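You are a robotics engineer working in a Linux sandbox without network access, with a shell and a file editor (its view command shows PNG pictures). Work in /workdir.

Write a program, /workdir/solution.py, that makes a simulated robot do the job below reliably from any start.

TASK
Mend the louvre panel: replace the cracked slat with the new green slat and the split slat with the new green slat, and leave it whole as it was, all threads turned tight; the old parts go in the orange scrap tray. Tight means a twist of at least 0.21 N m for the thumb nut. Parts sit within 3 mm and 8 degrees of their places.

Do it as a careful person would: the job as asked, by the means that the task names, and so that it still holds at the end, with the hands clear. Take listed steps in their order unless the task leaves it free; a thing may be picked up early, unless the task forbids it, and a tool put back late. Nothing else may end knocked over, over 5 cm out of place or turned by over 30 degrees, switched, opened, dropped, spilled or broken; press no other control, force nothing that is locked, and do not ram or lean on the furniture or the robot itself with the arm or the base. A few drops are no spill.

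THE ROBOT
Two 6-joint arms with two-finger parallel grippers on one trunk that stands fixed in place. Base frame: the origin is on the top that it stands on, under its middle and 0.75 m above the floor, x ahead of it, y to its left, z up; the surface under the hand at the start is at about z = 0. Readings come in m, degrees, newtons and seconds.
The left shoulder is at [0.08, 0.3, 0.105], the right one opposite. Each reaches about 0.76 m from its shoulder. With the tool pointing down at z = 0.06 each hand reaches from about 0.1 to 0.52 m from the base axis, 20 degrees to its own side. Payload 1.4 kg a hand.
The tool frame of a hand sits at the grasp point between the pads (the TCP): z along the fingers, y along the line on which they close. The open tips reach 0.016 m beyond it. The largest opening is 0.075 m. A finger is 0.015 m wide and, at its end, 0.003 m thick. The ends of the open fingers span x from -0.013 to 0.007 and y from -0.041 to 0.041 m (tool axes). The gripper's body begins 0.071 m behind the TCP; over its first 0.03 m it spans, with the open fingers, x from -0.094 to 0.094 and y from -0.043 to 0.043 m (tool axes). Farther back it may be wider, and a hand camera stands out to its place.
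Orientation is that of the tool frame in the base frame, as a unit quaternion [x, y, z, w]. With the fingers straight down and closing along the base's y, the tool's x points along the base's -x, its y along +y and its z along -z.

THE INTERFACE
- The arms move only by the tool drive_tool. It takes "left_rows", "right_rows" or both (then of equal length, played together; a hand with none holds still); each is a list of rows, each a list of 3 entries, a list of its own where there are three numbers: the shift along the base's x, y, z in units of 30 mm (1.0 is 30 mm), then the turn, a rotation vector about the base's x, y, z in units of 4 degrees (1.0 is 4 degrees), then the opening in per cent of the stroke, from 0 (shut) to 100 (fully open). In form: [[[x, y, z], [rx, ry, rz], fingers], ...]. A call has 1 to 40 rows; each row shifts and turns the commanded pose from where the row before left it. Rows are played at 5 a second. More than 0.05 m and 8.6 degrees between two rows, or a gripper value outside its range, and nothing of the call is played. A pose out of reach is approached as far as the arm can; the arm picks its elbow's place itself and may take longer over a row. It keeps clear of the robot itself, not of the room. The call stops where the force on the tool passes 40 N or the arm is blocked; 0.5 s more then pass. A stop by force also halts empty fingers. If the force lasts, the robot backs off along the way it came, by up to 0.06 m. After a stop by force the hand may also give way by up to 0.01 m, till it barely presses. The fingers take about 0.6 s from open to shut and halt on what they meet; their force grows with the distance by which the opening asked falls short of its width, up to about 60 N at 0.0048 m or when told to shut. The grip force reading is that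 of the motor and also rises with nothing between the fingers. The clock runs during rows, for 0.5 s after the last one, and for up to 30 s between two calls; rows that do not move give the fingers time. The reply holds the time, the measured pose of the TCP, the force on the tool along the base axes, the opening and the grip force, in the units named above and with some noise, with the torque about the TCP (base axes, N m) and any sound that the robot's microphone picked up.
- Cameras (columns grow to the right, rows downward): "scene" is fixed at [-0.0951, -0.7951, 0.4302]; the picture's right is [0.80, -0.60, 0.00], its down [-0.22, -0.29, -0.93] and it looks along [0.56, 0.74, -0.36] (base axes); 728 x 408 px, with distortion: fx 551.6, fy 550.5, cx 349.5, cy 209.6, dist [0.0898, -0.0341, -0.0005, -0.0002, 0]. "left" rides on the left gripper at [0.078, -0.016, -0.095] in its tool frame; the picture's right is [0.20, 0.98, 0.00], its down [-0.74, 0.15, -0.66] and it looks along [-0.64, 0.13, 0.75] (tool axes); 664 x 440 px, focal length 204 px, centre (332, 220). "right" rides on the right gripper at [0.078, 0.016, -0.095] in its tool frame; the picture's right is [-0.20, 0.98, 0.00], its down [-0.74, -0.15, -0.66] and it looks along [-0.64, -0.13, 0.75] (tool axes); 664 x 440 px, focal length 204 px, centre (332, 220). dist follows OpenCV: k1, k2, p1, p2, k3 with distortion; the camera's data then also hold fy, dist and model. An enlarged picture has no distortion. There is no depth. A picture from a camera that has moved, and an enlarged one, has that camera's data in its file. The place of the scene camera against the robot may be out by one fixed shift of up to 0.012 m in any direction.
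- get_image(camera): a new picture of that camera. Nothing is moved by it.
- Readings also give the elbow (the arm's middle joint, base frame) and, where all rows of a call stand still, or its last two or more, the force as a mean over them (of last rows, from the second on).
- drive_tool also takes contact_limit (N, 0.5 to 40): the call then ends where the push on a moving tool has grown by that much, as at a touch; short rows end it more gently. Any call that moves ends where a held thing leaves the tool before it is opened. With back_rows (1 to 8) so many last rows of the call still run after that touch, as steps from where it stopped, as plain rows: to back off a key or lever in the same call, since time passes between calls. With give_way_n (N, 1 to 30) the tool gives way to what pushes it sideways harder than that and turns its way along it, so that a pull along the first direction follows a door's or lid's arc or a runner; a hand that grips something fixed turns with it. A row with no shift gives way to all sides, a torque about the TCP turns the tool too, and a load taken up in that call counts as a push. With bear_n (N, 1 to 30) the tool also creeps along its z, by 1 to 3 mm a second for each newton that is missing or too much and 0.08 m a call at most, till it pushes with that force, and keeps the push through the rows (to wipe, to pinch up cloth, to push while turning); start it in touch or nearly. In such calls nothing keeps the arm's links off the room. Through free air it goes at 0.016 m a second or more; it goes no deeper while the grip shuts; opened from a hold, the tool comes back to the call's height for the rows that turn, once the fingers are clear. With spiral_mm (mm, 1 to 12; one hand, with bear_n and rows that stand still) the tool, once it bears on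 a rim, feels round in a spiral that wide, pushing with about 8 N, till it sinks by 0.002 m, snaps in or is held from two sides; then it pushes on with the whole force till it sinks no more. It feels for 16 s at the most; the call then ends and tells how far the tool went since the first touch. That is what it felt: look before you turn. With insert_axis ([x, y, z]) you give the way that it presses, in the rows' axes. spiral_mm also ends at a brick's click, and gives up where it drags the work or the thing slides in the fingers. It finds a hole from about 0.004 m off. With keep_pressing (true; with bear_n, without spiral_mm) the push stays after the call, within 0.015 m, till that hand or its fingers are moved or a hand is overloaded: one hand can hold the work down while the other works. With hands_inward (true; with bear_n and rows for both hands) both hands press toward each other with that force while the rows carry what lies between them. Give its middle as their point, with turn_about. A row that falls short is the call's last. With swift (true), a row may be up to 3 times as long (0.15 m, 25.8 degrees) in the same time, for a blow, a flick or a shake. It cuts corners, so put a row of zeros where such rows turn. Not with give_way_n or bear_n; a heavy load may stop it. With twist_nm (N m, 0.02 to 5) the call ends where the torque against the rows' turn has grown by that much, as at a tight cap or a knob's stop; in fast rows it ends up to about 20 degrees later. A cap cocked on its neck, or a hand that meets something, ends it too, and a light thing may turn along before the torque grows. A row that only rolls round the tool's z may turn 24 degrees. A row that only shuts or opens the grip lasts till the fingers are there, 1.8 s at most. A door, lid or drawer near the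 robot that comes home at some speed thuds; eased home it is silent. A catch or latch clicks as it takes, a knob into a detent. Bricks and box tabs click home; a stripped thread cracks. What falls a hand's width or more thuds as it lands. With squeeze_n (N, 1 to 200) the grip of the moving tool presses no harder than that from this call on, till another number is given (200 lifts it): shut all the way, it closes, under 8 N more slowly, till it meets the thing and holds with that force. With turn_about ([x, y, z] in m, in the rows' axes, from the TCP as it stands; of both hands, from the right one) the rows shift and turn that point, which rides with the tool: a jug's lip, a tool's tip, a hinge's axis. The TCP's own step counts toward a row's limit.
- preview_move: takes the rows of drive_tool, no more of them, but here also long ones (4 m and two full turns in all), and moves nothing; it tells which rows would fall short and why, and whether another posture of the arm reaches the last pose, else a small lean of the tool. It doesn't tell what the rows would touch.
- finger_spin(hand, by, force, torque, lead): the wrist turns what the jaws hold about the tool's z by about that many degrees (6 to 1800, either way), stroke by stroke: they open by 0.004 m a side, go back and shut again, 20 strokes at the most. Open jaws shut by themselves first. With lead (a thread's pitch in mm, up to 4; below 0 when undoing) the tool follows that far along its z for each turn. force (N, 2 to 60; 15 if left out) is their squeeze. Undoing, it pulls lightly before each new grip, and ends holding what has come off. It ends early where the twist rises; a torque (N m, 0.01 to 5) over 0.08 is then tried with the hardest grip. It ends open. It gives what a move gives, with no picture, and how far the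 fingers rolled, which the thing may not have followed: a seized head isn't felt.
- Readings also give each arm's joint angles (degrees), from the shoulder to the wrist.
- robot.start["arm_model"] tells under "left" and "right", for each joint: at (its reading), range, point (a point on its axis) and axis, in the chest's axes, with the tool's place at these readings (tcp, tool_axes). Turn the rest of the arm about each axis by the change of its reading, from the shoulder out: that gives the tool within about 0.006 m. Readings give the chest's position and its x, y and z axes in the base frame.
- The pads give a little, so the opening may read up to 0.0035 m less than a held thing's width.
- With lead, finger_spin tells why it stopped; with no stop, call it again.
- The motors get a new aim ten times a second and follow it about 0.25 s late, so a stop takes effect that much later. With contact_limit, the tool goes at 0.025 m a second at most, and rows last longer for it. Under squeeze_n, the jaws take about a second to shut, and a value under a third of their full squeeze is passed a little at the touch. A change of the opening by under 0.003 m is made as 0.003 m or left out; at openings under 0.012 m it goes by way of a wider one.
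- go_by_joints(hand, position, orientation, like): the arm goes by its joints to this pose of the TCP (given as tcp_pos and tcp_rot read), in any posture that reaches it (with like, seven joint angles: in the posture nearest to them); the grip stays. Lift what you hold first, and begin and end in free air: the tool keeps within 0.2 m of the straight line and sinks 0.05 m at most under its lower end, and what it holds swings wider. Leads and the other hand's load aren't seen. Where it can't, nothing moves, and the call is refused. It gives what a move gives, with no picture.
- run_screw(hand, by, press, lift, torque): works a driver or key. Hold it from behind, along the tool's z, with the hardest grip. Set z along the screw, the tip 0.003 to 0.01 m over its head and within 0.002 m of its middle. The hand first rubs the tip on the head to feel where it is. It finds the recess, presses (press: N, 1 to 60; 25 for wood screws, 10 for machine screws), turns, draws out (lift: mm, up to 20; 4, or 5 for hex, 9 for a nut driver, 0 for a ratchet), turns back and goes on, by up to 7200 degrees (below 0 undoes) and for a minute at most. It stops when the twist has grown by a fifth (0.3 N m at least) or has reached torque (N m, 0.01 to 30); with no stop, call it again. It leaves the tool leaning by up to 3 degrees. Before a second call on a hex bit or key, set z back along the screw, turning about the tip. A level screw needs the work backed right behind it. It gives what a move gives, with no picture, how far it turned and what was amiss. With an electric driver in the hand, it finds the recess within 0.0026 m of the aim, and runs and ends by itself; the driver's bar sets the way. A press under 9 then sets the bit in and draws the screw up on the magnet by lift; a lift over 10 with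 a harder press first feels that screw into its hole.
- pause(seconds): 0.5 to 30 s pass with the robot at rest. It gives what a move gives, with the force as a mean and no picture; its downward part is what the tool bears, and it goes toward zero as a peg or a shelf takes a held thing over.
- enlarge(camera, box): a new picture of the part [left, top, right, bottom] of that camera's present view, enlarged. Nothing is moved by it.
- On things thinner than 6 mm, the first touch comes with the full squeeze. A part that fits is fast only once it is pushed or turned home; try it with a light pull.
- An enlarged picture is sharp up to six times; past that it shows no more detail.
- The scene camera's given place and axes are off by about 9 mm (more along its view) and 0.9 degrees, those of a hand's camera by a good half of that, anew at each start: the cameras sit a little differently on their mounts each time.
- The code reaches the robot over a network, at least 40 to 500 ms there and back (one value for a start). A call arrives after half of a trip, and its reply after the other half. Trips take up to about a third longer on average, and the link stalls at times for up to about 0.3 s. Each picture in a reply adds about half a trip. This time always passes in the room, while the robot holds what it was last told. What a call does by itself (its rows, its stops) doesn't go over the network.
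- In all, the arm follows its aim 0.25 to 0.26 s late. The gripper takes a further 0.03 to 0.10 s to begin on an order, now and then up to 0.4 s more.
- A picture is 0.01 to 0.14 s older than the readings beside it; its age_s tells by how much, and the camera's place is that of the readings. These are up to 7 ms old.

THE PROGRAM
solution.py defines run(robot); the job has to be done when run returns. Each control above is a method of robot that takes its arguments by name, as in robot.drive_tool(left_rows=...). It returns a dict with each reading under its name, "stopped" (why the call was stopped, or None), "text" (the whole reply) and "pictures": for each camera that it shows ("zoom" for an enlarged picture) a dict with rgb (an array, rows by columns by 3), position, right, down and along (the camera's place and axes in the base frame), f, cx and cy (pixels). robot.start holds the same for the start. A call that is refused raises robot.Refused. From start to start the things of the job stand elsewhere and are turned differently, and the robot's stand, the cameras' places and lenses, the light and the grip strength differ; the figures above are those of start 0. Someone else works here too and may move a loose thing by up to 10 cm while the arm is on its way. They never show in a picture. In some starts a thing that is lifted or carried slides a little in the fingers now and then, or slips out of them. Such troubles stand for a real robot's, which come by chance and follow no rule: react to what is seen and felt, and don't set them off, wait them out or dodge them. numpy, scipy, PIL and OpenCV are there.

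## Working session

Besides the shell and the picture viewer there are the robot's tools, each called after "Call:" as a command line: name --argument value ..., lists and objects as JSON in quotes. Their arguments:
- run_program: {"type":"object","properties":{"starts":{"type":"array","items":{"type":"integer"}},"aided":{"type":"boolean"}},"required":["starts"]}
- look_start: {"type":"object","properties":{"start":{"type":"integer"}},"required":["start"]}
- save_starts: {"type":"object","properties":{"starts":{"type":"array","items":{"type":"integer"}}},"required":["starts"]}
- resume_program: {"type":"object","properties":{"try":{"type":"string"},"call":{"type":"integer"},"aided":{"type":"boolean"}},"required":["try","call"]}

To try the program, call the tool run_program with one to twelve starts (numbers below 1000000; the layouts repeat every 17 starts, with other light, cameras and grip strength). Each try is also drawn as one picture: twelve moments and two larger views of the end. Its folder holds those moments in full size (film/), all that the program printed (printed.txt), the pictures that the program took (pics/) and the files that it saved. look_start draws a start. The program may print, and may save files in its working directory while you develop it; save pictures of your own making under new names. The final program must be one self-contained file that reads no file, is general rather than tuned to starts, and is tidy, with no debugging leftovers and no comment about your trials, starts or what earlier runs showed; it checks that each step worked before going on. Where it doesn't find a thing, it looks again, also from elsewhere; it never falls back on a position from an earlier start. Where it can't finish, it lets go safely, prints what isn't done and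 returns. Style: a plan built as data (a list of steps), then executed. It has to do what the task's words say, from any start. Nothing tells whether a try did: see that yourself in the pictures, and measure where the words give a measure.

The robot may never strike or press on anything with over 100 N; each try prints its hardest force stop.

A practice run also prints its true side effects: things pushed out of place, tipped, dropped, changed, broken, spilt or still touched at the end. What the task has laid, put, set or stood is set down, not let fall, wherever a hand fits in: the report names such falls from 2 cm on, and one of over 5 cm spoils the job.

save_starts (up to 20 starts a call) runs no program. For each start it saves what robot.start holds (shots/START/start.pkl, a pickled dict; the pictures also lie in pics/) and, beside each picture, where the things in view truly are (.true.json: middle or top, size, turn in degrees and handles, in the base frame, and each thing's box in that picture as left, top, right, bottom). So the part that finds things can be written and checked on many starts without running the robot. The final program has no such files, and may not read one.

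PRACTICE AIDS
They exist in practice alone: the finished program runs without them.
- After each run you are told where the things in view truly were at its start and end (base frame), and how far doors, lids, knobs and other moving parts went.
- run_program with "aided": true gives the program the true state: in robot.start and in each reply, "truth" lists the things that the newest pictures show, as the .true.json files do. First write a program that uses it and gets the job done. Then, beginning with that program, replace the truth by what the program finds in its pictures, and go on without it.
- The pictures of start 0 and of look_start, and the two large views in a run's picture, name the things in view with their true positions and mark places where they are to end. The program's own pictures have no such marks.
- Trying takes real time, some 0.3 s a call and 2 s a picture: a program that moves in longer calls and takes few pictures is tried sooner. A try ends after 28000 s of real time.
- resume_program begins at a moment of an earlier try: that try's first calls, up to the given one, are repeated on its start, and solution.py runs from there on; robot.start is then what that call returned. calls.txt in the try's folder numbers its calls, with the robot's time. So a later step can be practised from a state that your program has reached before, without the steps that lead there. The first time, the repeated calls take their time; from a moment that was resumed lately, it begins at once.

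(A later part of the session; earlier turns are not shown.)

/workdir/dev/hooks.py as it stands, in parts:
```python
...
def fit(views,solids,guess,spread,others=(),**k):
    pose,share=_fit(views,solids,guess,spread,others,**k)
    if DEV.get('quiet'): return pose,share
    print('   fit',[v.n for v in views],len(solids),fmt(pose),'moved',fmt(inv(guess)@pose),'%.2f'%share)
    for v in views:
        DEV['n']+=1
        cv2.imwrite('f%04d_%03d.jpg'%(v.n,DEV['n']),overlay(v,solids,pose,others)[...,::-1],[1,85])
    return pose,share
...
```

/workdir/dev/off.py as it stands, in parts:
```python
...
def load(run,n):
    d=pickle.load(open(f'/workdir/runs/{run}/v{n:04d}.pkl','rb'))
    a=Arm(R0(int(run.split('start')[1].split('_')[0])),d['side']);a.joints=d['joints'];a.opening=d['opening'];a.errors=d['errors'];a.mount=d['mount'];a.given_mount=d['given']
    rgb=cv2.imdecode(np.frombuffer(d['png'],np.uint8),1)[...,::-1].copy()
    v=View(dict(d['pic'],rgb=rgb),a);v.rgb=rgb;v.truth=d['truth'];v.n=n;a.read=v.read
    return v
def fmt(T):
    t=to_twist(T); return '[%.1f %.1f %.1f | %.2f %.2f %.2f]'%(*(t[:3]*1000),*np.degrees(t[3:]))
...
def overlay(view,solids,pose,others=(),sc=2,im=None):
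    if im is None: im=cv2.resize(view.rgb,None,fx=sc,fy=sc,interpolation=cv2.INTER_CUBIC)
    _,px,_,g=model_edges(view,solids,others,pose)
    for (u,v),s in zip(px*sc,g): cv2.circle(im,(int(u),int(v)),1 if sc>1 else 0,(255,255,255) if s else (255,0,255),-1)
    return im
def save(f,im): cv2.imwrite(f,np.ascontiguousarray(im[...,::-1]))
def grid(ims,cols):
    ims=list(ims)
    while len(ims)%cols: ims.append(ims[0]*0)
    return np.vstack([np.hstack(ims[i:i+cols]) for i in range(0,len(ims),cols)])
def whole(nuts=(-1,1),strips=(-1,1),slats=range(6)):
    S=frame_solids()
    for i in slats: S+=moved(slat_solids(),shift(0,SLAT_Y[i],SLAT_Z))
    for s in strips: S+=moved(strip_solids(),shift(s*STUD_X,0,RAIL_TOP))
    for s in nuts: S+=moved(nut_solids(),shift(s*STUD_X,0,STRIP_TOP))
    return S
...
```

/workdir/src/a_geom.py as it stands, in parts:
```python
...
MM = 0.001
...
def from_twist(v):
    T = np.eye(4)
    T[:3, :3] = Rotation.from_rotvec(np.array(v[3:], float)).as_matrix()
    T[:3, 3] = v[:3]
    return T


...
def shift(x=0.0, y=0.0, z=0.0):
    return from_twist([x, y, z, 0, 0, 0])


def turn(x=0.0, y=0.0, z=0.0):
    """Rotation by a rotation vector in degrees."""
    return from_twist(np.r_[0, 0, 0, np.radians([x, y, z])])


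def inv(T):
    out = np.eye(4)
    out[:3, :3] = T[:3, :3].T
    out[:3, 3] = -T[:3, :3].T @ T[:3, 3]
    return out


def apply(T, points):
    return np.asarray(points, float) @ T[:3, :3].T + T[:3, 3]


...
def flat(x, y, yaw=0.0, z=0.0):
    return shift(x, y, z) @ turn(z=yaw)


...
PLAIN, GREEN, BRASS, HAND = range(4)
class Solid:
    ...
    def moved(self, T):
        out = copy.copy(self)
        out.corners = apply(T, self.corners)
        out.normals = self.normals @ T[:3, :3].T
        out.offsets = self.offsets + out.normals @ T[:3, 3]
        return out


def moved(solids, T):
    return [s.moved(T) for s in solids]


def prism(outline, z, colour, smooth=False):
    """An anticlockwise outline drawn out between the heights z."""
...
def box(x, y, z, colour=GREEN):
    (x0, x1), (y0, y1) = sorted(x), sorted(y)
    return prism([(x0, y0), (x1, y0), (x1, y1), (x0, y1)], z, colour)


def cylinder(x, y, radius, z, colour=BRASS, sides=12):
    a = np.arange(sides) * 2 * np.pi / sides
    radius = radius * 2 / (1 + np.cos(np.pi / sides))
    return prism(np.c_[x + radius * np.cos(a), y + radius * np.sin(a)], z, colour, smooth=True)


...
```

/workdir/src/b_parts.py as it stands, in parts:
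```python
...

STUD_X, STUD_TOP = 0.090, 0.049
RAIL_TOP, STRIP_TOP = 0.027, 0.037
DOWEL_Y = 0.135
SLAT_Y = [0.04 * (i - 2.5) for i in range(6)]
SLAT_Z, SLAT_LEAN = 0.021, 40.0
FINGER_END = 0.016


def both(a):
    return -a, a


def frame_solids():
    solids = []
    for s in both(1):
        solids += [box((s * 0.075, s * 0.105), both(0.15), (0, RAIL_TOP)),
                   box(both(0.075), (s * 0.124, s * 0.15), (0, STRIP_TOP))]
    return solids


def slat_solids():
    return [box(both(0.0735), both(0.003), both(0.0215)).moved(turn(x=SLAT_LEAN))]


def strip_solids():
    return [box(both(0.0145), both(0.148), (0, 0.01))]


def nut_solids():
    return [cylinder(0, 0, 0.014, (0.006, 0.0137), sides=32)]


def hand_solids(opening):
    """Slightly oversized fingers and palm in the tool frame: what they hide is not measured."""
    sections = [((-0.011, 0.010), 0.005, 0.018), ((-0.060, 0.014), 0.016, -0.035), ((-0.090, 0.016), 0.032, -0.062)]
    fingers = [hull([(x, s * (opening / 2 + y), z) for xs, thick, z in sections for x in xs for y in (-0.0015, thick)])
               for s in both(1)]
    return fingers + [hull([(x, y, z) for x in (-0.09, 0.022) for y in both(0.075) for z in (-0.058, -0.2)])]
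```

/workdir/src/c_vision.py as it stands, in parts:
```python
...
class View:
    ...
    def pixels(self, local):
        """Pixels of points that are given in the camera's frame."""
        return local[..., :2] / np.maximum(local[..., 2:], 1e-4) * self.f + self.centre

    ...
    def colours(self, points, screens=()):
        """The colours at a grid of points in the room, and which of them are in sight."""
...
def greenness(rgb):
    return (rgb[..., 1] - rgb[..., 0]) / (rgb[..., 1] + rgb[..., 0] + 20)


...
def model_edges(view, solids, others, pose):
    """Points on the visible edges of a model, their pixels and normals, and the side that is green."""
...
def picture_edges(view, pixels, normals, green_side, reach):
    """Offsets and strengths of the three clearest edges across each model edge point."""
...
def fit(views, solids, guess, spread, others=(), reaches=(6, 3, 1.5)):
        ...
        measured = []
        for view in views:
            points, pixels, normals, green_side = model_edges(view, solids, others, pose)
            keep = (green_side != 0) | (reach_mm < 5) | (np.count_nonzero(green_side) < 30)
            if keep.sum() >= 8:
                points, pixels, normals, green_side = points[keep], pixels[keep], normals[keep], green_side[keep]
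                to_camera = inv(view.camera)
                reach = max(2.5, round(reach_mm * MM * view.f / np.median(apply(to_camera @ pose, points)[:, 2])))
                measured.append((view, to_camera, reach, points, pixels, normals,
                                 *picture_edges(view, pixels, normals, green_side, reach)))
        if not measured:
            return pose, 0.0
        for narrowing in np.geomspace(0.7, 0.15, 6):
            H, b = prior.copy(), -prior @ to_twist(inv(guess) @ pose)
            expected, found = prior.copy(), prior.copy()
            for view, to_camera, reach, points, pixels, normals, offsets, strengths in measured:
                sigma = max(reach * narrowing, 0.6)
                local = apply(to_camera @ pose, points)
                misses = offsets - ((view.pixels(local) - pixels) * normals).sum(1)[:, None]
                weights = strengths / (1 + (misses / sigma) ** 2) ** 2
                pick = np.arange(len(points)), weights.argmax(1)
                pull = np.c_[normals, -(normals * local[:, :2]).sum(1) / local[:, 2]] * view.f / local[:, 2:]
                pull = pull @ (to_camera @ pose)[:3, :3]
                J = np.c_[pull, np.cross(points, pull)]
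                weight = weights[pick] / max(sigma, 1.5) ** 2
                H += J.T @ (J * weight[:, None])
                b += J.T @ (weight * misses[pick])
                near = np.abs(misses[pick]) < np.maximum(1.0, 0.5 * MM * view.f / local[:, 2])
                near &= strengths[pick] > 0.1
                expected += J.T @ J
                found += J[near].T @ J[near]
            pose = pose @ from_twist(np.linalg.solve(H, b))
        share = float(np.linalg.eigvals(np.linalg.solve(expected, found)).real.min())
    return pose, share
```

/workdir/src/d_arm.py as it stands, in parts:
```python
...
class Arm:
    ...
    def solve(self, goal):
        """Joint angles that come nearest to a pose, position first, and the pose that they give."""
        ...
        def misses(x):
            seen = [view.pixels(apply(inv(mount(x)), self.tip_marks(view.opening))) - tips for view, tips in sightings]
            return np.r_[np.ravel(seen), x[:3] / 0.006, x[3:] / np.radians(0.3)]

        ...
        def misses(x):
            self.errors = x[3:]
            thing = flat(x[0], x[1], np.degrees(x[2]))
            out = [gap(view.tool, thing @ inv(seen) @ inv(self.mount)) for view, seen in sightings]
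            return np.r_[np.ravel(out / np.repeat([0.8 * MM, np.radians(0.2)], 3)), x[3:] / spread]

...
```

View /workdir/tmp/a.png

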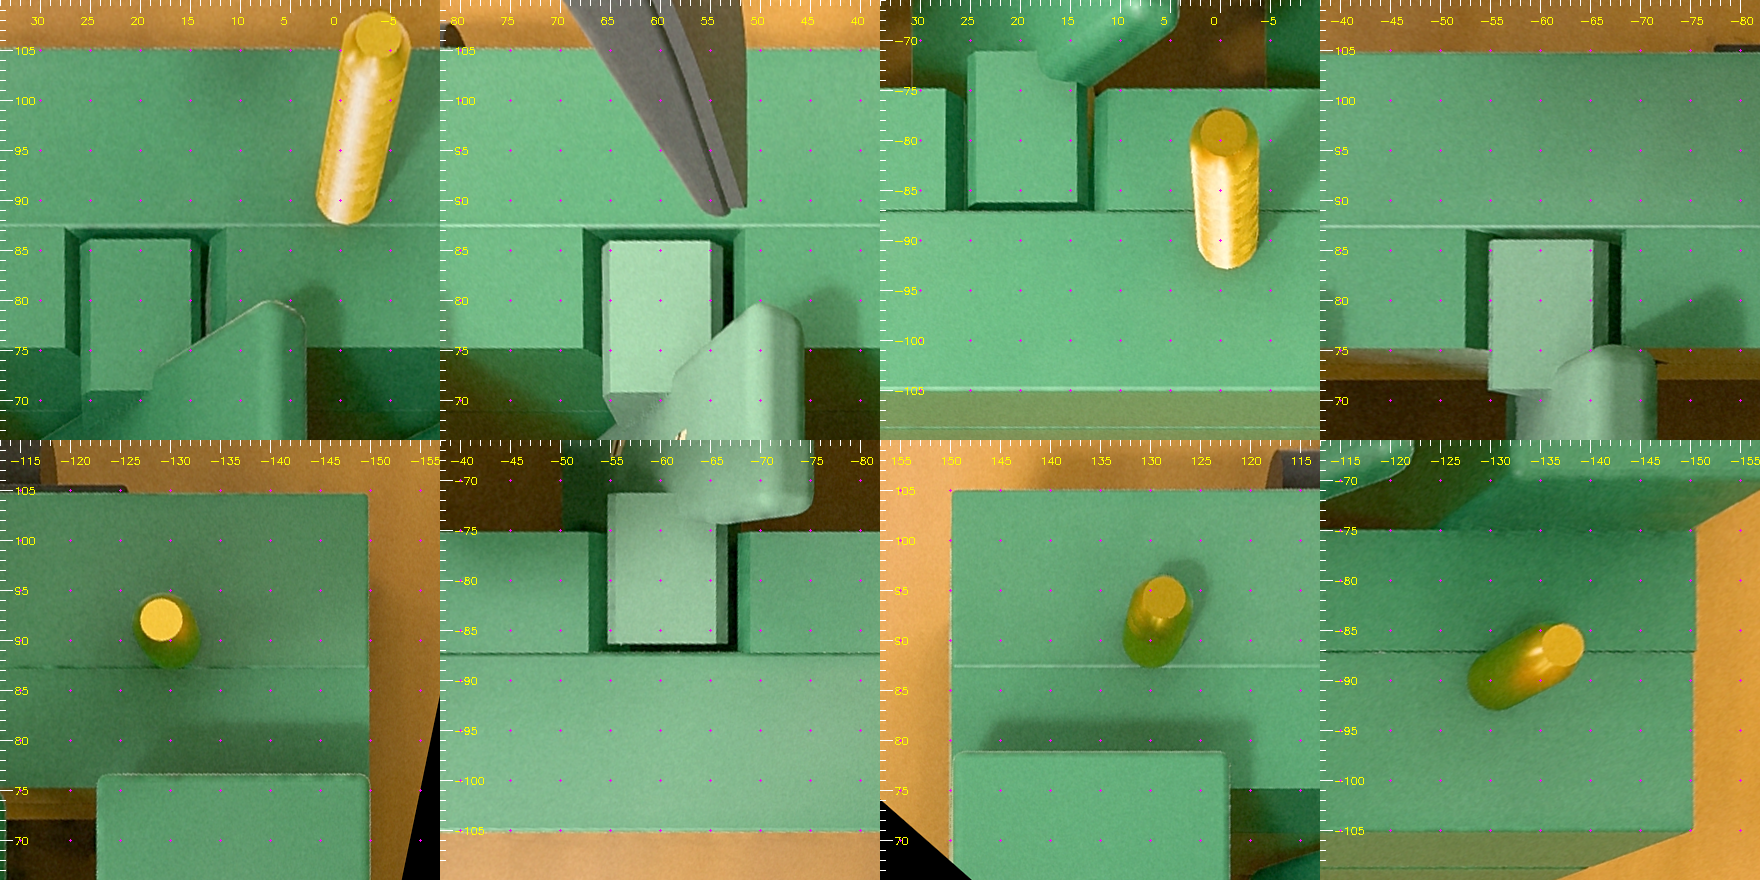

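```bash
cd /workdir && cat > dev/t6.py <<'EOF'
exec(open('/workdir/dev/off.py').read())
import os
P=dict(L=73.5,W=22.,T=3.,r=2.,lean=40.,sz=21.,tw=5.3,tt=5.3,ex=74.5,ey=124.,et=37.,dt=35.,st=49.,rt=27.,tl=86.,ti=71.,oy=150.,ox=105.,ix=75.)
def model(P):
    p={k:v*MM for k,v in P.items()}
    S=[]
    for s in both(1):
        S+=[box((s*p['ix'],s*p['ox']),both(p['oy']),(0,p['rt'])),box(both(p['ex']),(s*p['ey'],s*p['oy']),(0,p['et'])),cylinder(s*STUD_X,0,.003,(p['rt'],p['st']))]
        S+=[cylinder(s*STUD_X,y,.0028,(p['rt'],p['dt'])) for y in both(.13)]
    out=[]
    for k,(a,b) in enumerate(((1,1),(-1,1),(-1,-1),(1,-1))):
        for t in np.radians(90*k+np.array([0,45,90])): out.append((a*(p['W']-p['r'])+p['r']*np.cos(t),b*(p['T']-p['r'])+p['r']*np.sin(t)))
    plate=prism(out,both(p['L']),GREEN,smooth=True).moved(turn(x=P['lean'])@turn(y=90))
    slat=[plate]+[box((s*p['ti'],s*p['tl']),both(p['tw']),both(p['tt'])) for s in both(1)]
    for y in SLAT_Y: S+=moved(slat,shift(0,y,p['sz']))
    return S
groups=[]
for run,F0,plain in (('010_start0',flat(.3495,-.162,6.8),(213,215,220,226,233,240,245)),('010_start10',flat(.304,-.1605,-14.4),(208,210,215,221,228,235,240))):
    for n in plain:
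        vs=[load(run,n)]; k=n+1
        while os.path.exists(f'/workdir/runs/{run}/v{k:04d}.pkl'): vs.append(load(run,k)); k+=1
        groups.append([vs,F0])
if __name__=='__main__':
  keys=[k for k in P if k not in('ox','tt','tw','ti','tl')]
  for it in range(4):
    S=model(P); Hs=np.eye(len(keys))*3.;bs=np.zeros(len(keys))
    for g in groups:
        g[1],q=fit(g[0][:1],S,g[1],(5,5,5,2,2,2)); g[1],q2=fit(g[0],S,g[1],(5,5,5,2,2,2),reaches=(2,1))
        if it in(0,3): print(g[0][0].n,fmt(g[1]),'%.2f %.2f'%(q,q2))
        n=len(keys); H=np.eye(n+6)*1e-3; b=np.zeros(n+6)
        for v in g[0]:
            pts,px,nr,gs=model_edges(v,S,(),g[1])
            if len(pts)<10: continue
            C=inv(v.camera)@g[1]; sc=v.f/np.median(apply(C,pts)[:,2])*MM
            off,st=picture_edges(v,px,nr,gs,max(2.5,round(1.5*sc)))
            sig=max(.5*sc,.8); w=st/(1+(off/sig)**2)**2; pk=np.arange(len(pts)),w.argmax(1); w=w[pk]; off=off[pk]
            # which edge does each point belong to
            E=np.array([(k,a,bb) for k,s in enumerate(S) for a,bb,*_ in s.edges]); 
            def ends(S): return np.array([S[k].corners[a] for k,a,bb in E]),np.array([S[k].corners[bb] for k,a,bb in E])
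            A,B=ends(S); D=B-A
            u=np.clip(((pts[:,None]-A)*D).sum(2)/(D*D).sum(1),0,1); d=np.linalg.norm(A+u[...,None]*D-pts[:,None],axis=2); e=d.argmin(1); u=u[np.arange(len(pts)),e]
            J=[]
            for k in keys:
                A2,B2=ends(model({**P,k:P[k]+.1})); q=A2[e]+u[:,None]*(B2[e]-A2[e]); J.append(((v.pixels(apply(C,q))-px)*nr).sum(1)/.1)
            for k in range(6):
                t=np.zeros(6);t[k]=1e-4; J.append(((v.pixels(apply(C@from_twist(t),pts))-px)*nr).sum(1)/.1)
            J=np.array(J).T; w=w/max(sig,1.5)**2
            H+=J.T@(J*w[:,None]); b+=J.T@(w*off)
        K=np.linalg.solve(H[n:,n:],H[n:,:n]); Hs+=H[:n,:n]-H[:n,n:]@K; bs+=b[:n]-K.T@b[n:]
    d=np.linalg.solve(Hs,bs)
    for k,x in zip(keys,d): P[k]=round(P[k]+1.3*x,2)
    print(P)
  S=model(P)
  save('tmp/a.png',grid([overlay(v,S,g[1],sc=1) for g in (groups[1],groups[3],groups[5]) for v in g[0][:3]],3))
EOF
time python3 dev/t6.py
```

```text
213 [349.0 -161.2 -0.6 | 0.17 0.06 6.98] 0.65 0.65
215 [349.4 -162.7 -0.7 | 0.12 -0.36 6.60] 0.67 0.68
220 [349.1 -161.5 0.2 | 0.46 0.14 7.05] 0.77 0.80
226 [350.3 -163.2 -0.6 | 0.09 -0.47 6.77] 0.69 0.79
233 [349.8 -161.1 0.2 | 0.67 -0.18 6.99] 0.47 0.68
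240 [349.3 -161.4 -0.5 | 0.36 -0.28 6.69] 0.72 0.79
245 [349.1 -162.0 0.0 | 0.34 0.20 6.80] 0.76 0.83
208 [305.0 -161.4 -0.3 | 0.41 -0.08 -14.44] 0.58 0.58
210 [304.6 -161.4 -0.8 | -0.02 -0.56 -14.48] 0.70 0.57
215 [303.8 -160.2 0.6 | 0.16 -0.26 -14.21] 0.78 0.85
221 [303.9 -160.7 -0.0 | 0.41 0.51 -14.27] 0.55 0.66
228 [303.2 -160.2 -0.6 | 0.86 0.42 -14.32] 0.66 0.66
235 [304.5 -160.3 -0.0 | -0.11 -0.69 -14.38] 0.66 0.62
240 [304.7 -160.2 -0.0 | 0.28 -0.07 -14.62] 0.61 0.50
{'L': np.float64(73.44), 'W': np.float64(21.78), 'T': np.float64(2.95), 'r': np.float64(1.55), 'lean': np.float64(40.05), 'sz': np.float64(20.64), 'tw': 5.3, 'tt': 5.3, 'ex': np.float64(74.63), 'ey': np.float64(124.02), 'et': np.float64(36.46), 'dt': np.float64(34.3), 'st': np.float64(48.29), 'rt': np.float64(26.74), 'tl': 86.0, 'ti': 71.0, 'oy': np.float64(149.92), 'ox': 105.0, 'ix': np.float64(74.95)}
{'L': np.float64(73.38), 'W': np.float64(21.66), 'T': np.float64(2.92), 'r': np.float64(1.3), 'lean': np.float64(40.04), 'sz': np.float64(20.48), 'tw': 5.3, 'tt': 5.3, 'ex': np.float64(74.71), 'ey': np.float64(124.02), 'et': np.float64(36.24), 'dt': np.float64(34.01), 'st': np.float64(47.82), 'rt': np.float64(26.67), 'tl': 86.0, 'ti': 71.0, 'oy': np.float64(149.88), 'ox': 105.0, 'ix': np.float64(74.94)}
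{'L': np.float64(73.31), 'W': np.float64(21.6), 'T': np.float64(2.9), 'r': np.float64(1.17), 'lean': np.float64(40.04), 'sz': np.float64(20.4), 'tw': 5.3, 'tt': 5.3, 'ex': np.float64(74.76), 'ey': np.float64(124.02), 'et': np.float64(36.19), 'dt': np.float64(33.9), 'st': np.float64(47.58), 'rt': np.float64(26.64), 'tl': 86.0, 'ti': 71.0, 'oy': np.float64(149.86), 'ox': 105.0, 'ix': np.float64(74.94)}
213 [349.1 -161.3 0.0 | 0.07 0.12 6.93] 0.64 0.65
215 [349.4 -162.7 0.2 | 0.01 0.15 6.58] 0.79 0.76
220 [349.0 -161.5 0.8 | 0.48 0.18 7.06] 0.81 0.80
226 [350.3 -163.3 0.4 | 0.08 -0.31 6.72] 0.72 0.57
233 [349.8 -161.1 0.7 | 0.50 -0.19 7.00] 0.55 0.69
240 [349.4 -161.3 0.0 | 0.52 0.09 6.78] 0.69 0.82
245 [349.1 -162.0 0.7 | 0.30 0.36 6.83] 0.65 0.65
208 [304.9 -161.4 0.4 | 0.40 -0.01 -14.40] 0.60 0.62
210 [304.2 -161.2 -0.3 | -0.15 -0.84 -14.55] 0.78 0.69
215 [303.6 -160.1 1.0 | 0.09 -0.15 -14.24] 0.80 0.88
221 [303.8 -160.9 0.5 | 0.22 0.35 -14.32] 0.67 0.72
228 [303.2 -160.3 0.2 | 0.71 0.53 -14.28] 0.69 0.68
235 [304.0 -160.0 1.1 | -0.06 -0.69 -14.37] 0.61 0.44
240 [304.6 -160.2 0.5 | 0.35 -0.00 -14.61] 0.68 0.61
{'L': np.float64(73.24), 'W': np.float64(21.55), 'T': np.float64(2.88), 'r': np.float64(1.06), 'lean': np.float64(40.04), 'sz': np.float64(20.36), 'tw': 5.3, 'tt': 5.3, 'ex': np.float64(74.78), 'ey': np.float64(124.02), 'et': np.float64(36.16), 'dt': np.float64(33.82), 'st': np.float64(47.4), 'rt': np.float64(26.61), 'tl': 86.0, 'ti': 71.0, 'oy': np.float64(149.85), 'ox': 105.0, 'ix': np.float64(74.94)}
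real	0m27.406s
user	0m26.873s
sys	0m0.597s
```

View /workdir/tmp/a.png

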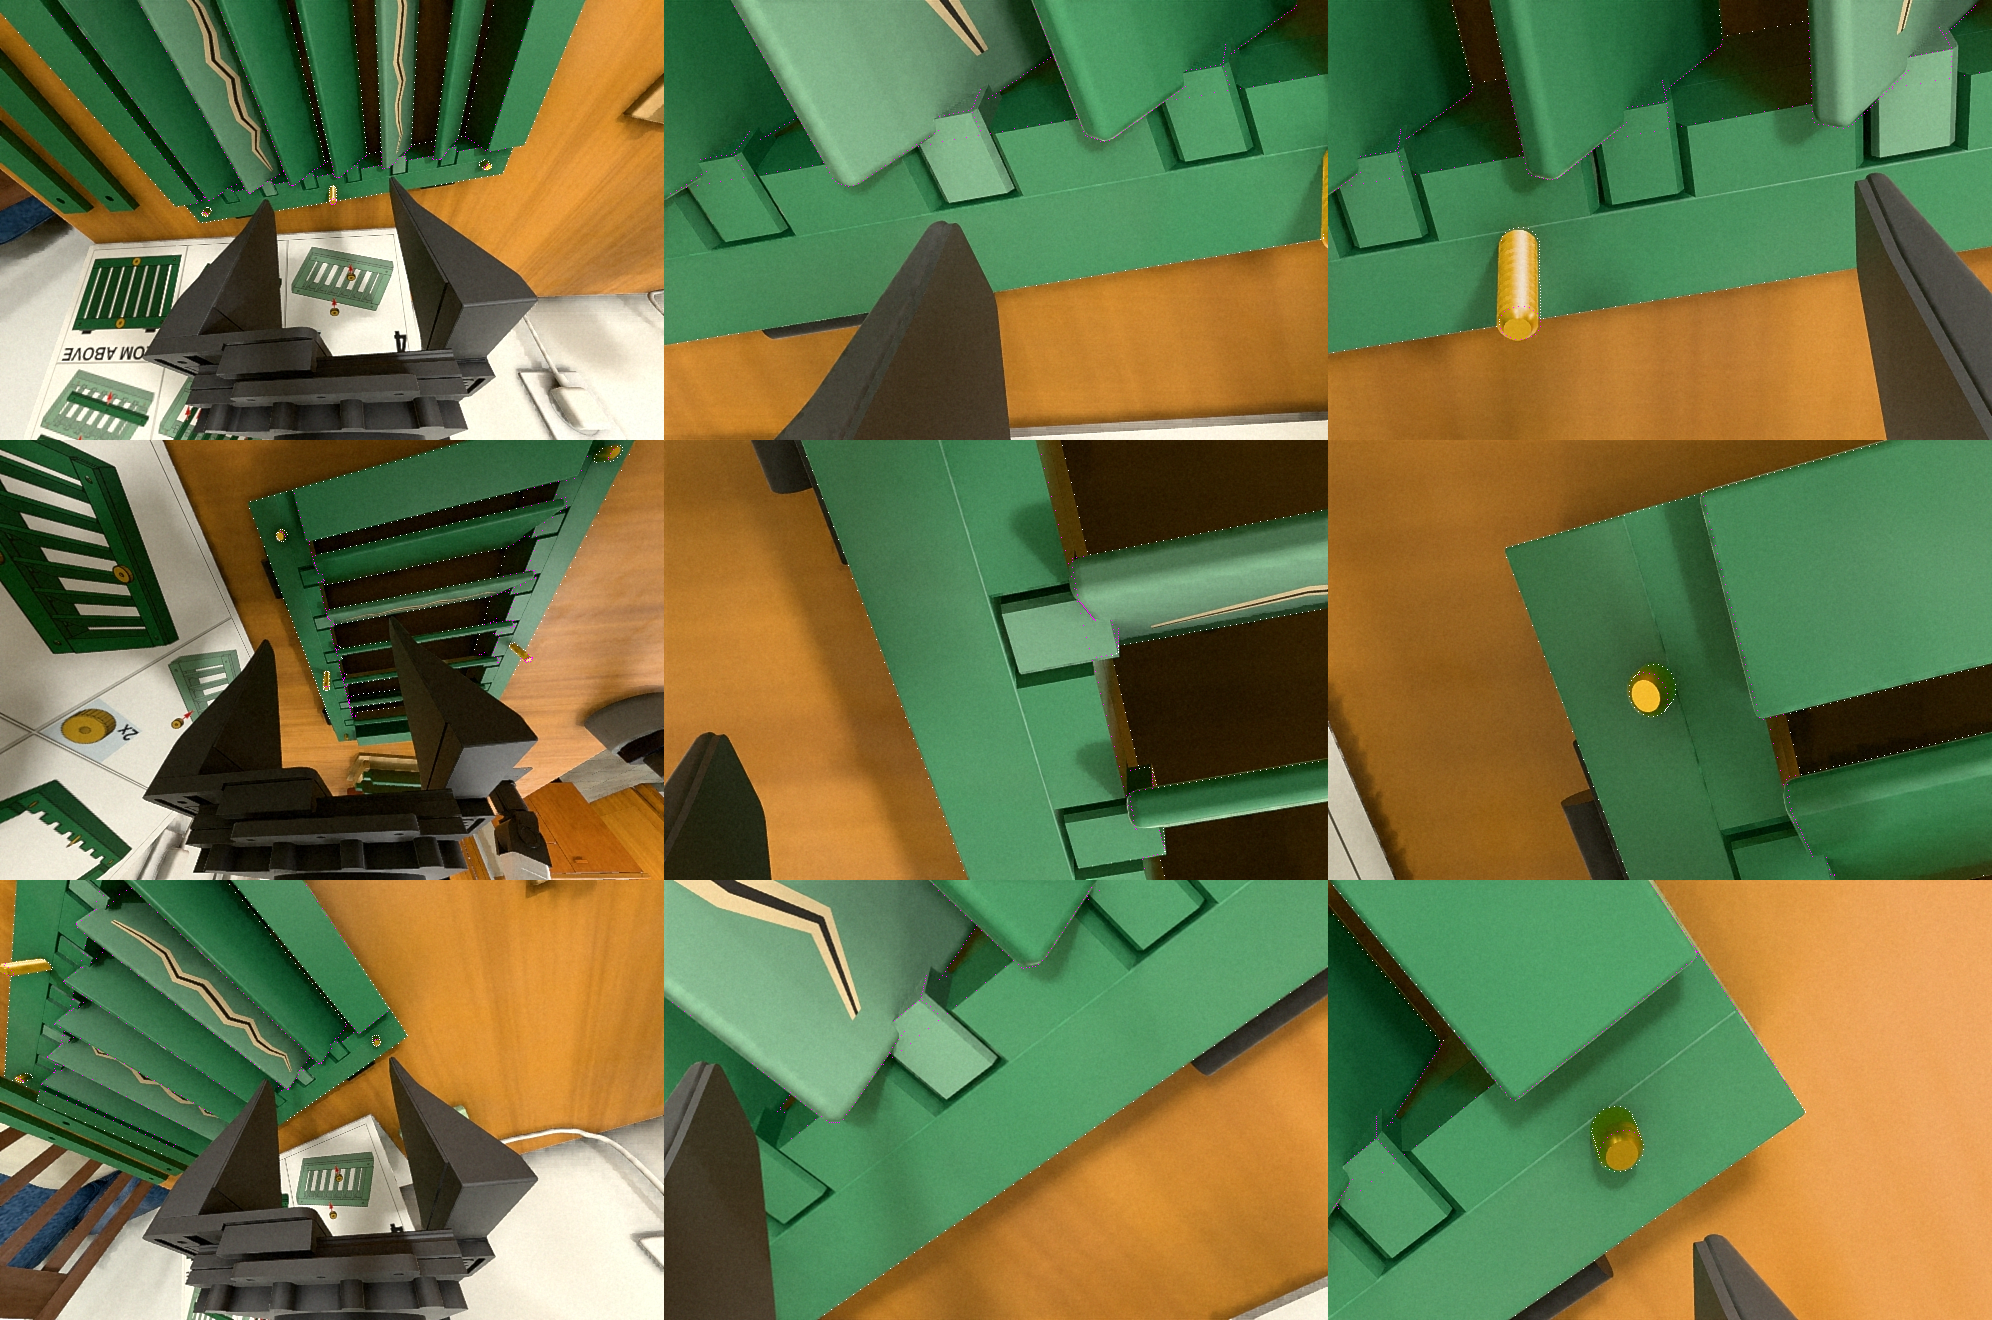

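```bash
cd /workdir && python3 - <<'EOF'
s=open('src/b_parts.py').read()
a=s.index("STUD_X, STUD_TOP"); b=s.index("def hand_solids")
s=s[:a]+'''STUD_X, STUD_TOP = 0.090, 0.049
RAIL_TOP, STRIP_TOP = 0.027, 0.037
DOWEL_Y = 0.130
SLAT_Y = [0.04 * (i - 2.5) for i in range(6)]
SLAT_Z, SLAT_LEAN = 0.0208, 40.0
FINGER_END = 0.016


def both(a):
    return -a, a


def frame_solids():
    notches = [-0.15] + [y + side for y in SLAT_Y for side in both(0.0077)] + [0.15]
    solids = []
    for s in both(1):
        solids += [box((s * 0.0872, s * 0.105), both(0.15), (0, RAIL_TOP)),
                   box((s * 0.075, s * 0.0873), both(0.15), (0, 0.015)),
                   box(both(0.0748), (s * 0.124, s * 0.15), (0, 0.0366)),
                   cylinder(s * STUD_X, 0, 0.003, (RAIL_TOP, STUD_TOP - MM))]
        solids += [box((s * 0.075, s * 0.0873), tooth, (0.014, RAIL_TOP)) for tooth in zip(notches[::2], notches[1::2])]
        solids += [cylinder(s * STUD_X, y, 0.0028, (RAIL_TOP, 0.0342)) for y in both(DOWEL_Y)]
    return solids


def slat_solids():
    half = [(0.0217, 0.0016), (0.0213, 0.0025), (0.0204, 0.0029), (-0.0204, 0.0029), (-0.0213, 0.0025), (-0.0217, 0.0016)]
    plate = prism(np.r_[half, np.negative(half)], both(0.0733), GREEN, smooth=True)
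    tenons = [box((s * 0.071, s * 0.086), both(0.0053), both(0.0053)) for s in both(1)]
    return [plate.moved(turn(x=SLAT_LEAN) @ turn(y=90))] + tenons


def strip_solids():
    return [box(both(0.0145), both(0.148), (0, 0.01))]


def nut_solids():
    return [cylinder(0, 0, 0.014, (0.006, 0.0137), sides=32)]


'''+s[b:]
open('src/b_parts.py','w').write(s)
s=open('src/c_vision.py').read()
s=s.replace("""measured.append((view, to_camera, reach, points, pixels, normals,
""","""telling = (green_side != 0) | (np.count_nonzero(green_side) < 30)
                measured.append((view, to_camera, reach, points, pixels, normals, telling,
""").replace("for view, to_camera, reach, points, pixels, normals, offsets, strengths in measured","for view, to_camera, reach, points, pixels, normals, telling, offsets, strengths in measured")
s=s.replace("""near = np.abs(misses[pick]) < np.maximum(1.0, 0.5 * MM * view.f / local[:, 2])
                near &= strengths[pick] > 0.1
                expected += J.T @ J
""","""near = np.abs(misses[pick]) < np.maximum(1.5, MM * view.f / local[:, 2])
                near &= telling & (strengths[pick] > 0.1)
                expected += J[telling].T @ J[telling]
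""")
open('src/c_vision.py','w').write(s)
EOF
python3 - <<'EOF'
exec(open('/workdir/dev/off.py').read())
import time
for n in (163,165,199,234,239,244,249,254,258):
    v=load('009_start5',n); F,q=fit([v],whole(()),flat(.310,-.183,-10.4),(5,5,5,2,2,2)); G,p=fit([v],whole(()),flat(.339,-.189,-11),(5,5,5,2,2,2)); H,r=fit([v],whole(()),flat(.339,-.189,-11)@shift(y=.04),(5,5,5,2,2,2)); print(n,fmt(F),'%.2f'%q,fmt(G),'%.2f'%p,'%.2f'%r)
for run,ns,F0,S in (('010_start1',(12,14,16,18,20,22,24,28),flat(.3695,-.179,-1),whole()),('010_start1',(134,140),flat(.362,-.179,1),whole(())),('010_start1',(173,176,179,182,185,188),flat(.362,-.179,1),whole((),(1,))),('010_start0',(79,92,112),flat(.349,-.162,7),whole((1,))),('010_start0',(175,182),flat(.349,-.162,7),whole((),(1,))),('010_start0',(213,215,220,226,233,240,245),flat(.349,-.162,7),whole((),()))):
  for n in ns:
    v=load(run,n); t=time.time(); F,q=fit([v],S,F0,(5,5,5,2,2,2)); print(n,fmt(F),'%.2f'%q,'%.2fs'%(time.time()-t))
v=load('010_start1',179); F,q=fit([v],whole((),(1,)),flat(.362,-.179,1),(5,5,5,2,2,2)); save('tmp/a.png',overlay(v,whole((),(1,)),F))
EOF
```

```text
163 [309.6 -183.8 0.5 | 0.38 0.15 -10.61] 0.10 [340.1 -189.5 0.3 | 0.41 0.04 -10.65] 0.78 0.11
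165 [310.8 -182.0 1.3 | 0.77 0.62 -10.43] 0.10 [340.1 -187.4 1.2 | 0.62 -0.07 -10.46] 0.21 0.37
199 [311.2 -182.5 0.4 | 0.01 -1.05 -10.56] 0.03 [341.1 -188.5 1.5 | -0.41 -0.19 -10.15] 0.86 0.29
234 [310.6 -183.1 0.1 | 0.07 -0.08 -10.50] 0.52 [339.1 -188.4 0.0 | 0.06 0.05 -10.48] 0.90 0.05
239 [310.5 -183.2 0.6 | 0.19 -0.56 -10.58] 0.00 [339.7 -188.5 0.5 | 0.33 -0.54 -10.44] 0.86 0.05
244 [312.1 -184.4 -0.2 | -0.29 -0.18 -10.36] 0.03 [340.7 -189.6 -0.1 | -0.32 -0.33 -10.47] 0.88 0.29
249 [310.2 -182.7 0.6 | 0.34 -0.76 -10.58] 0.11 [340.2 -188.3 0.5 | 0.40 -0.13 -10.51] 0.76 0.31
254 [311.3 -180.3 0.6 | -0.06 -0.23 -10.52] 0.00 [339.3 -188.1 0.5 | 0.35 -0.07 -10.71] 0.90 0.03
258 [309.4 -183.1 -0.2 | 0.29 -0.95 -10.25] 0.23 [339.8 -188.6 -0.1 | 0.30 -0.05 -10.48] 0.70 0.12
12 [367.8 -176.4 -0.4 | -0.21 0.01 2.45] 0.95 0.16s
14 [372.4 -176.1 1.0 | 0.29 0.38 -0.01] 0.76 0.14s
16 [371.0 -179.2 -0.5 | 0.07 -0.16 -1.21] 0.78 0.14s
18 [370.7 -177.7 -0.6 | 0.35 -0.41 -1.22] 0.66 0.12s
20 [367.1 -175.7 -1.2 | 0.91 0.22 -1.08] 0.34 0.13s
22 [366.8 -180.5 -1.5 | -0.26 0.68 -1.19] 0.60 0.15s
24 [370.1 -178.5 0.3 | 0.60 -0.09 -0.91] 0.74 0.15s
28 [370.5 -179.9 -0.2 | 0.33 0.02 -1.04] 0.80 0.17s
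134 [362.2 -178.9 1.1 | 0.51 0.51 0.99] 0.41 0.14s
140 [361.8 -178.1 1.1 | 0.73 0.48 1.05] 0.86 0.14s
173 [361.8 -178.4 1.0 | 0.23 -0.34 1.02] 0.72 0.12s
176 [361.9 -179.1 -0.1 | 0.07 -0.23 0.84] 0.79 0.13s
179 [362.7 -180.0 1.0 | 0.20 -0.32 0.75] 0.77 0.12s
182 [362.0 -178.7 0.1 | 0.12 -0.19 0.91] 0.82 0.12s
185 [362.9 -180.1 0.9 | 0.20 -0.40 0.73] 0.72 0.13s
188 [361.9 -178.7 0.1 | 0.10 -0.19 0.90] 0.79 0.12s
79 [349.1 -161.3 -0.4 | 0.23 -0.10 7.04] 0.91 0.13s
92 [348.7 -161.3 -0.1 | 0.28 -0.07 7.03] 0.91 0.13s
112 [348.7 -162.0 -0.2 | 0.19 -0.04 6.96] 0.48 0.13s
175 [350.0 -162.2 -0.1 | 0.38 -0.40 6.87] 0.82 0.12s
182 [349.2 -161.3 -0.4 | 0.39 -0.22 7.03] 0.66 0.13s
213 [349.1 -161.3 -0.4 | 0.13 0.13 6.94] 0.71 0.13s
215 [349.3 -162.7 -0.1 | 0.14 0.13 6.68] 0.96 0.10s
220 [349.3 -161.5 0.1 | 0.18 -0.05 6.96] 0.83 0.13s
226 [350.5 -163.2 -0.4 | 0.24 -0.39 6.75] 0.82 0.13s
233 [349.8 -161.2 0.8 | 0.49 0.03 7.00] 0.67 0.13s
240 [349.4 -161.3 -0.3 | 0.39 -0.11 6.77] 0.44 0.12s
245 [349.1 -161.9 0.3 | 0.28 0.12 6.80] 0.79 0.13s
```

View /workdir/tmp/a.png

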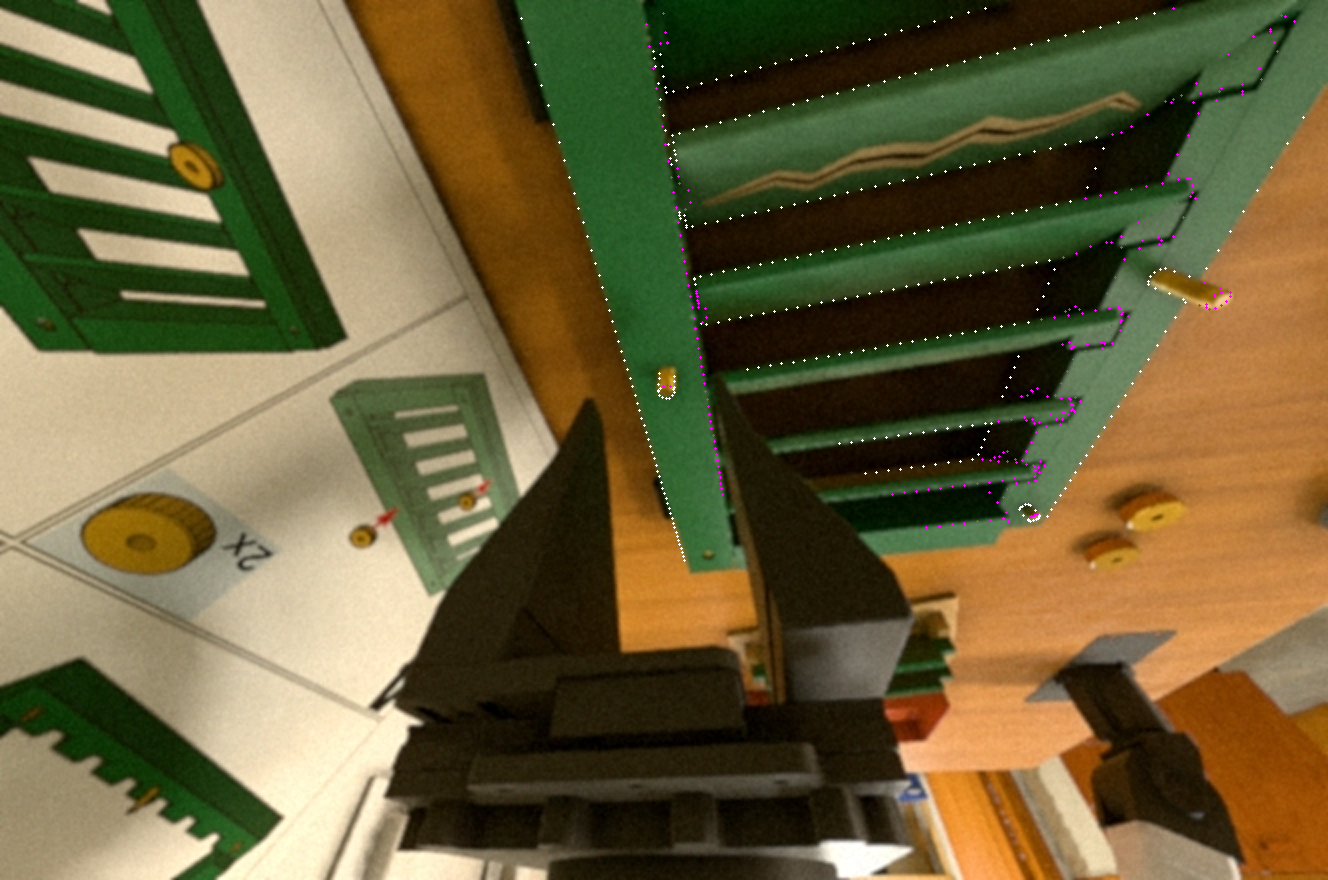

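```bash
cd /workdir && python3 - <<'EOF'
exec(open('/workdir/dev/off.py').read())
ims=[]
for run,n,F0,S in (('009_start5',165,flat(.339,-.189,-11),whole(())),('010_start1',20,flat(.3695,-.179,-1),whole()),('010_start1',134,flat(.362,-.179,1),whole(())),('010_start0',240,flat(.349,-.162,7),whole((),()))):
    v=load(run,n); F,q=fit([v],S,F0,(5,5,5,2,2,2)); im=overlay(v,S,F)
    pts,px,nr,gs=model_edges(v,S,(),F); off,st=picture_edges(v,px,nr,gs,2.5)
    ok=((np.abs(off)<1.5)&(st>.1)).any(1)
    for (a,b) in px[(gs!=0)&~ok]*2: cv2.circle(im,(int(a),int(b)),3,(255,0,0),-1)
    ims.append(cv2.resize(im,None,fx=.75,fy=.75,interpolation=cv2.INTER_AREA))
save('tmp/a.png',grid(ims,2))
EOF
```

```text
(no output)
```

View /workdir/tmp/a.png

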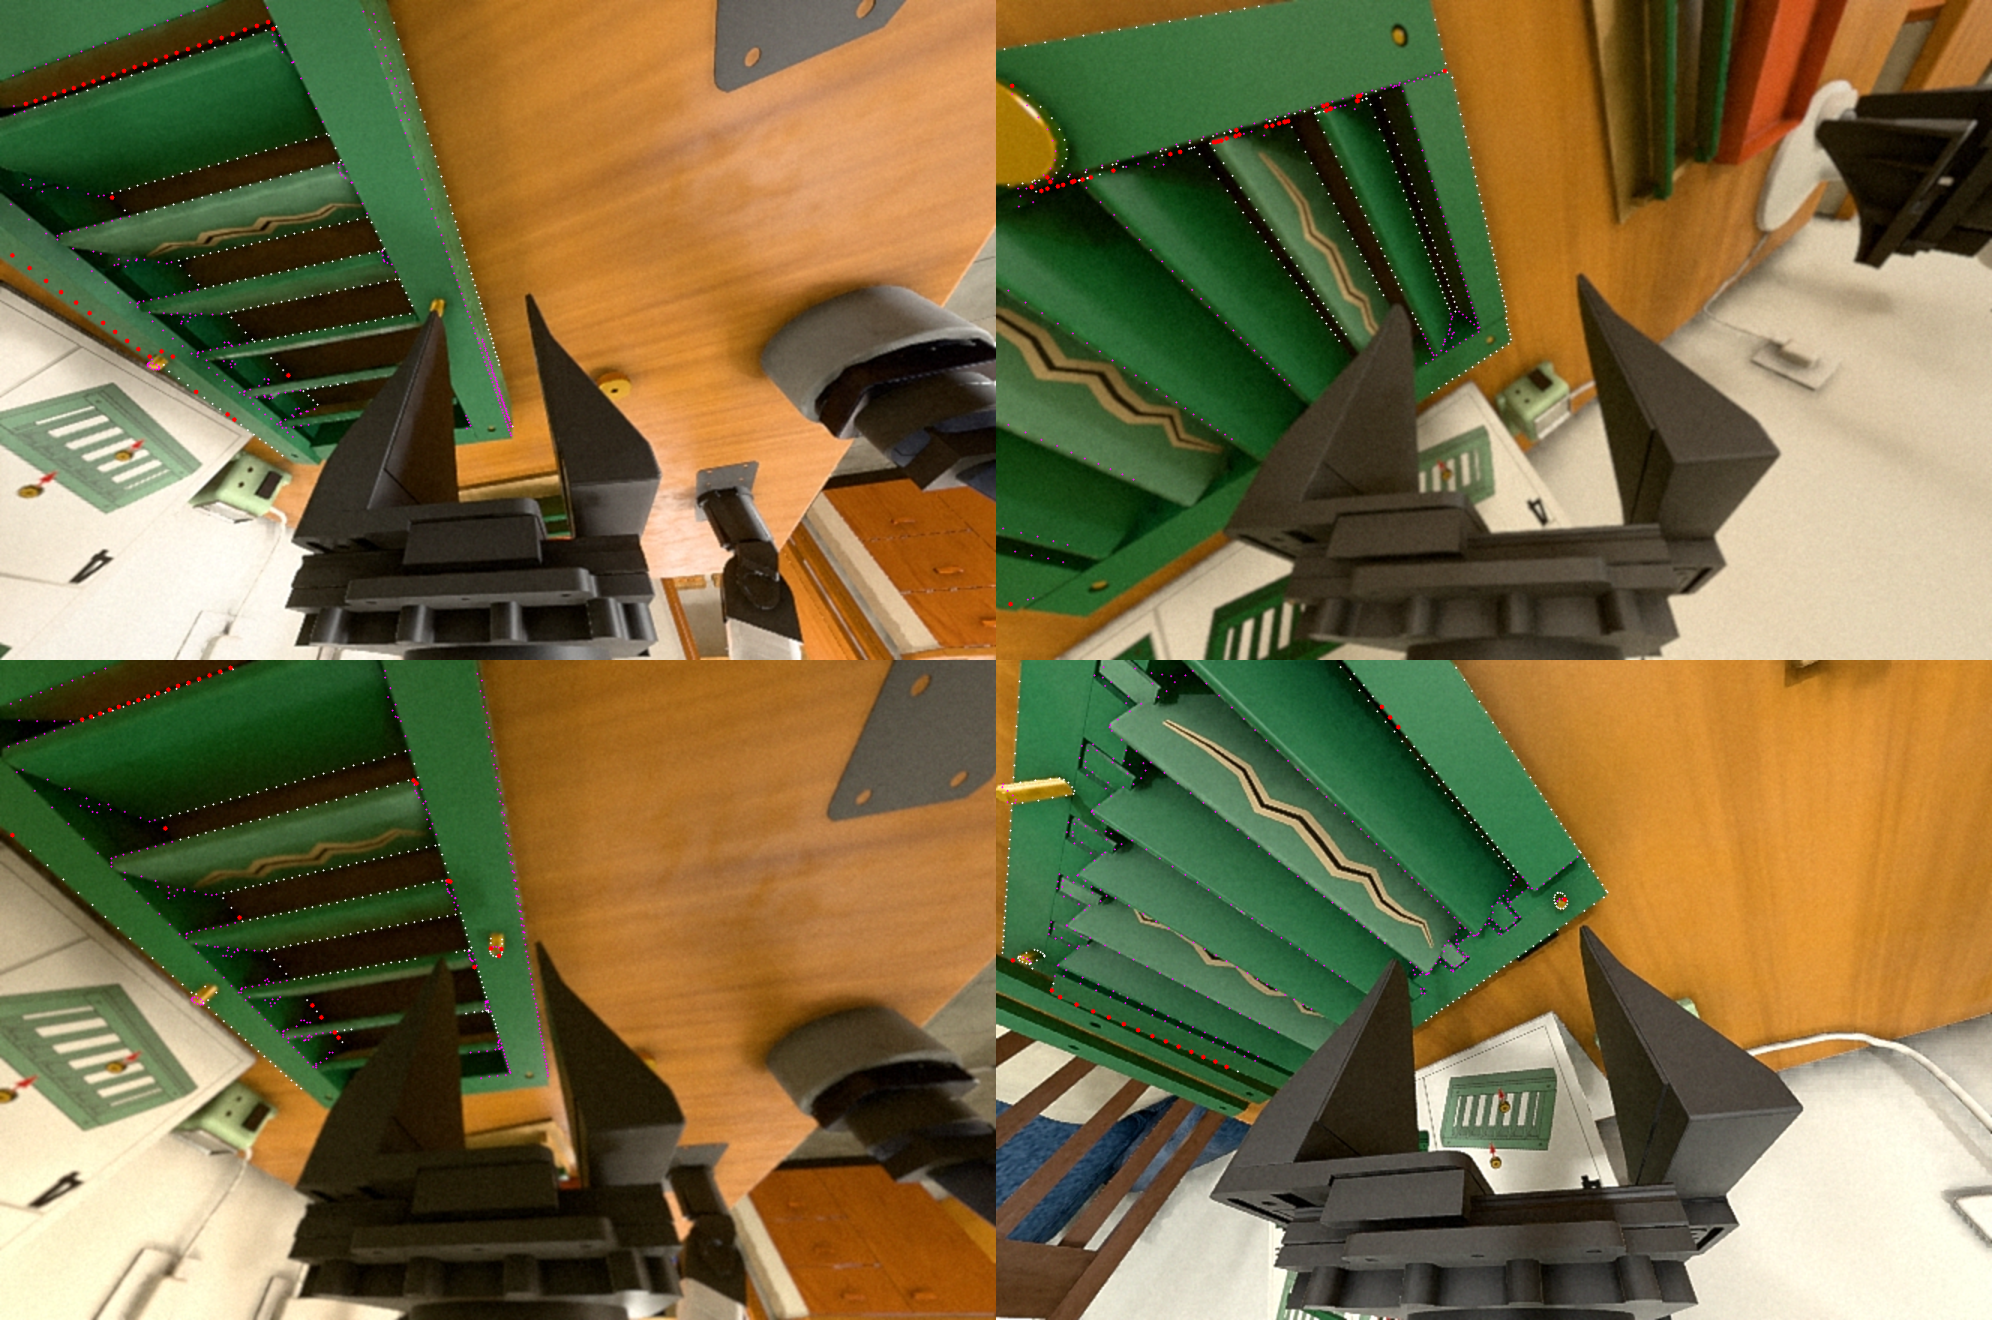

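```bash
cd /workdir && python3 - <<'EOF'
exec(open('/workdir/dev/off.py').read())
def cracks(v,F,S):
    x,z=np.meshgrid(np.linspace(-.06,.06,60),np.linspace(-.012,.014,14))
    face=np.dstack([x,np.full_like(x,.0032),z]); out=[]
    for y in SLAT_Y:
        c,seen=v.colours(apply(F@shift(0,y,SLAT_Z)@turn(x=SLAT_LEAN),face),moved(S,F))
        out.append((int(100*((greenness(c)<0.0)&seen).sum()/max(seen.sum(),1)),int(seen.sum())))
    return out
for run,F0 in (('010_start1',flat(.3695,-.179,-1)),('010_start0',flat(.349,-.160,6.7)),('010_start10',flat(.298,-.166,-14.3))):
  for n in (12,18,24):
    v=load(run,n); F,q=fit([v],whole(),F0,(5,5,5,2,2,2)); print(run,n,'%.2f'%q,cracks(v,F,whole()))
ims=[]
for run,n,c in (('008_start5',98,(.170,-.020)),('008_start5',159,(.17,.04))):
    import os
    print([f for f in sorted(os.listdir('runs/'+run)) if f.startswith('v')][:12])
EOF
```

```text
010_start1 12 0.95 [(0, 829), (36, 840), (0, 788), (0, 179), (36, 690), (0, 840)]
010_start1 18 0.66 [(0, 723), (35, 670), (0, 616), (0, 560), (36, 504), (0, 448)]
010_start1 24 0.74 [(0, 632), (36, 598), (0, 493), (0, 840), (35, 840), (0, 840)]
010_start0 12 0.93 [(0, 806), (27, 840), (0, 838), (0, 155), (28, 546), (0, 840)]
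010_start0 18 0.94 [(0, 709), (31, 651), (0, 594), (0, 536), (26, 479), (0, 421)]
010_start0 24 0.79 [(0, 616), (30, 582), (0, 478), (0, 840), (27, 840), (0, 840)]
010_start10 12 0.95 [(0, 818), (33, 840), (0, 832), (0, 174), (37, 653), (0, 840)]
010_start10 18 0.89 [(0, 732), (34, 679), (0, 626), (0, 573), (34, 518), (0, 462)]
010_start10 24 0.68 [(0, 656), (35, 613), (0, 497), (0, 840), (34, 840), (0, 840)]
['v0085.pkl', 'v0087.pkl', 'v0089.pkl', 'v0090.pkl', 'v0097.pkl', 'v0099.pkl', 'v0100.pkl', 'v0104.pkl', 'v0105.pkl', 'v0107.pkl', 'v0111.pkl', 'v0118.pkl']
['v0085.pkl', 'v0087.pkl', 'v0089.pkl', 'v0090.pkl', 'v0097.pkl', 'v0099.pkl', 'v0100.pkl', 'v0104.pkl', 'v0105.pkl', 'v0107.pkl', 'v0111.pkl', 'v0118.pkl']
```

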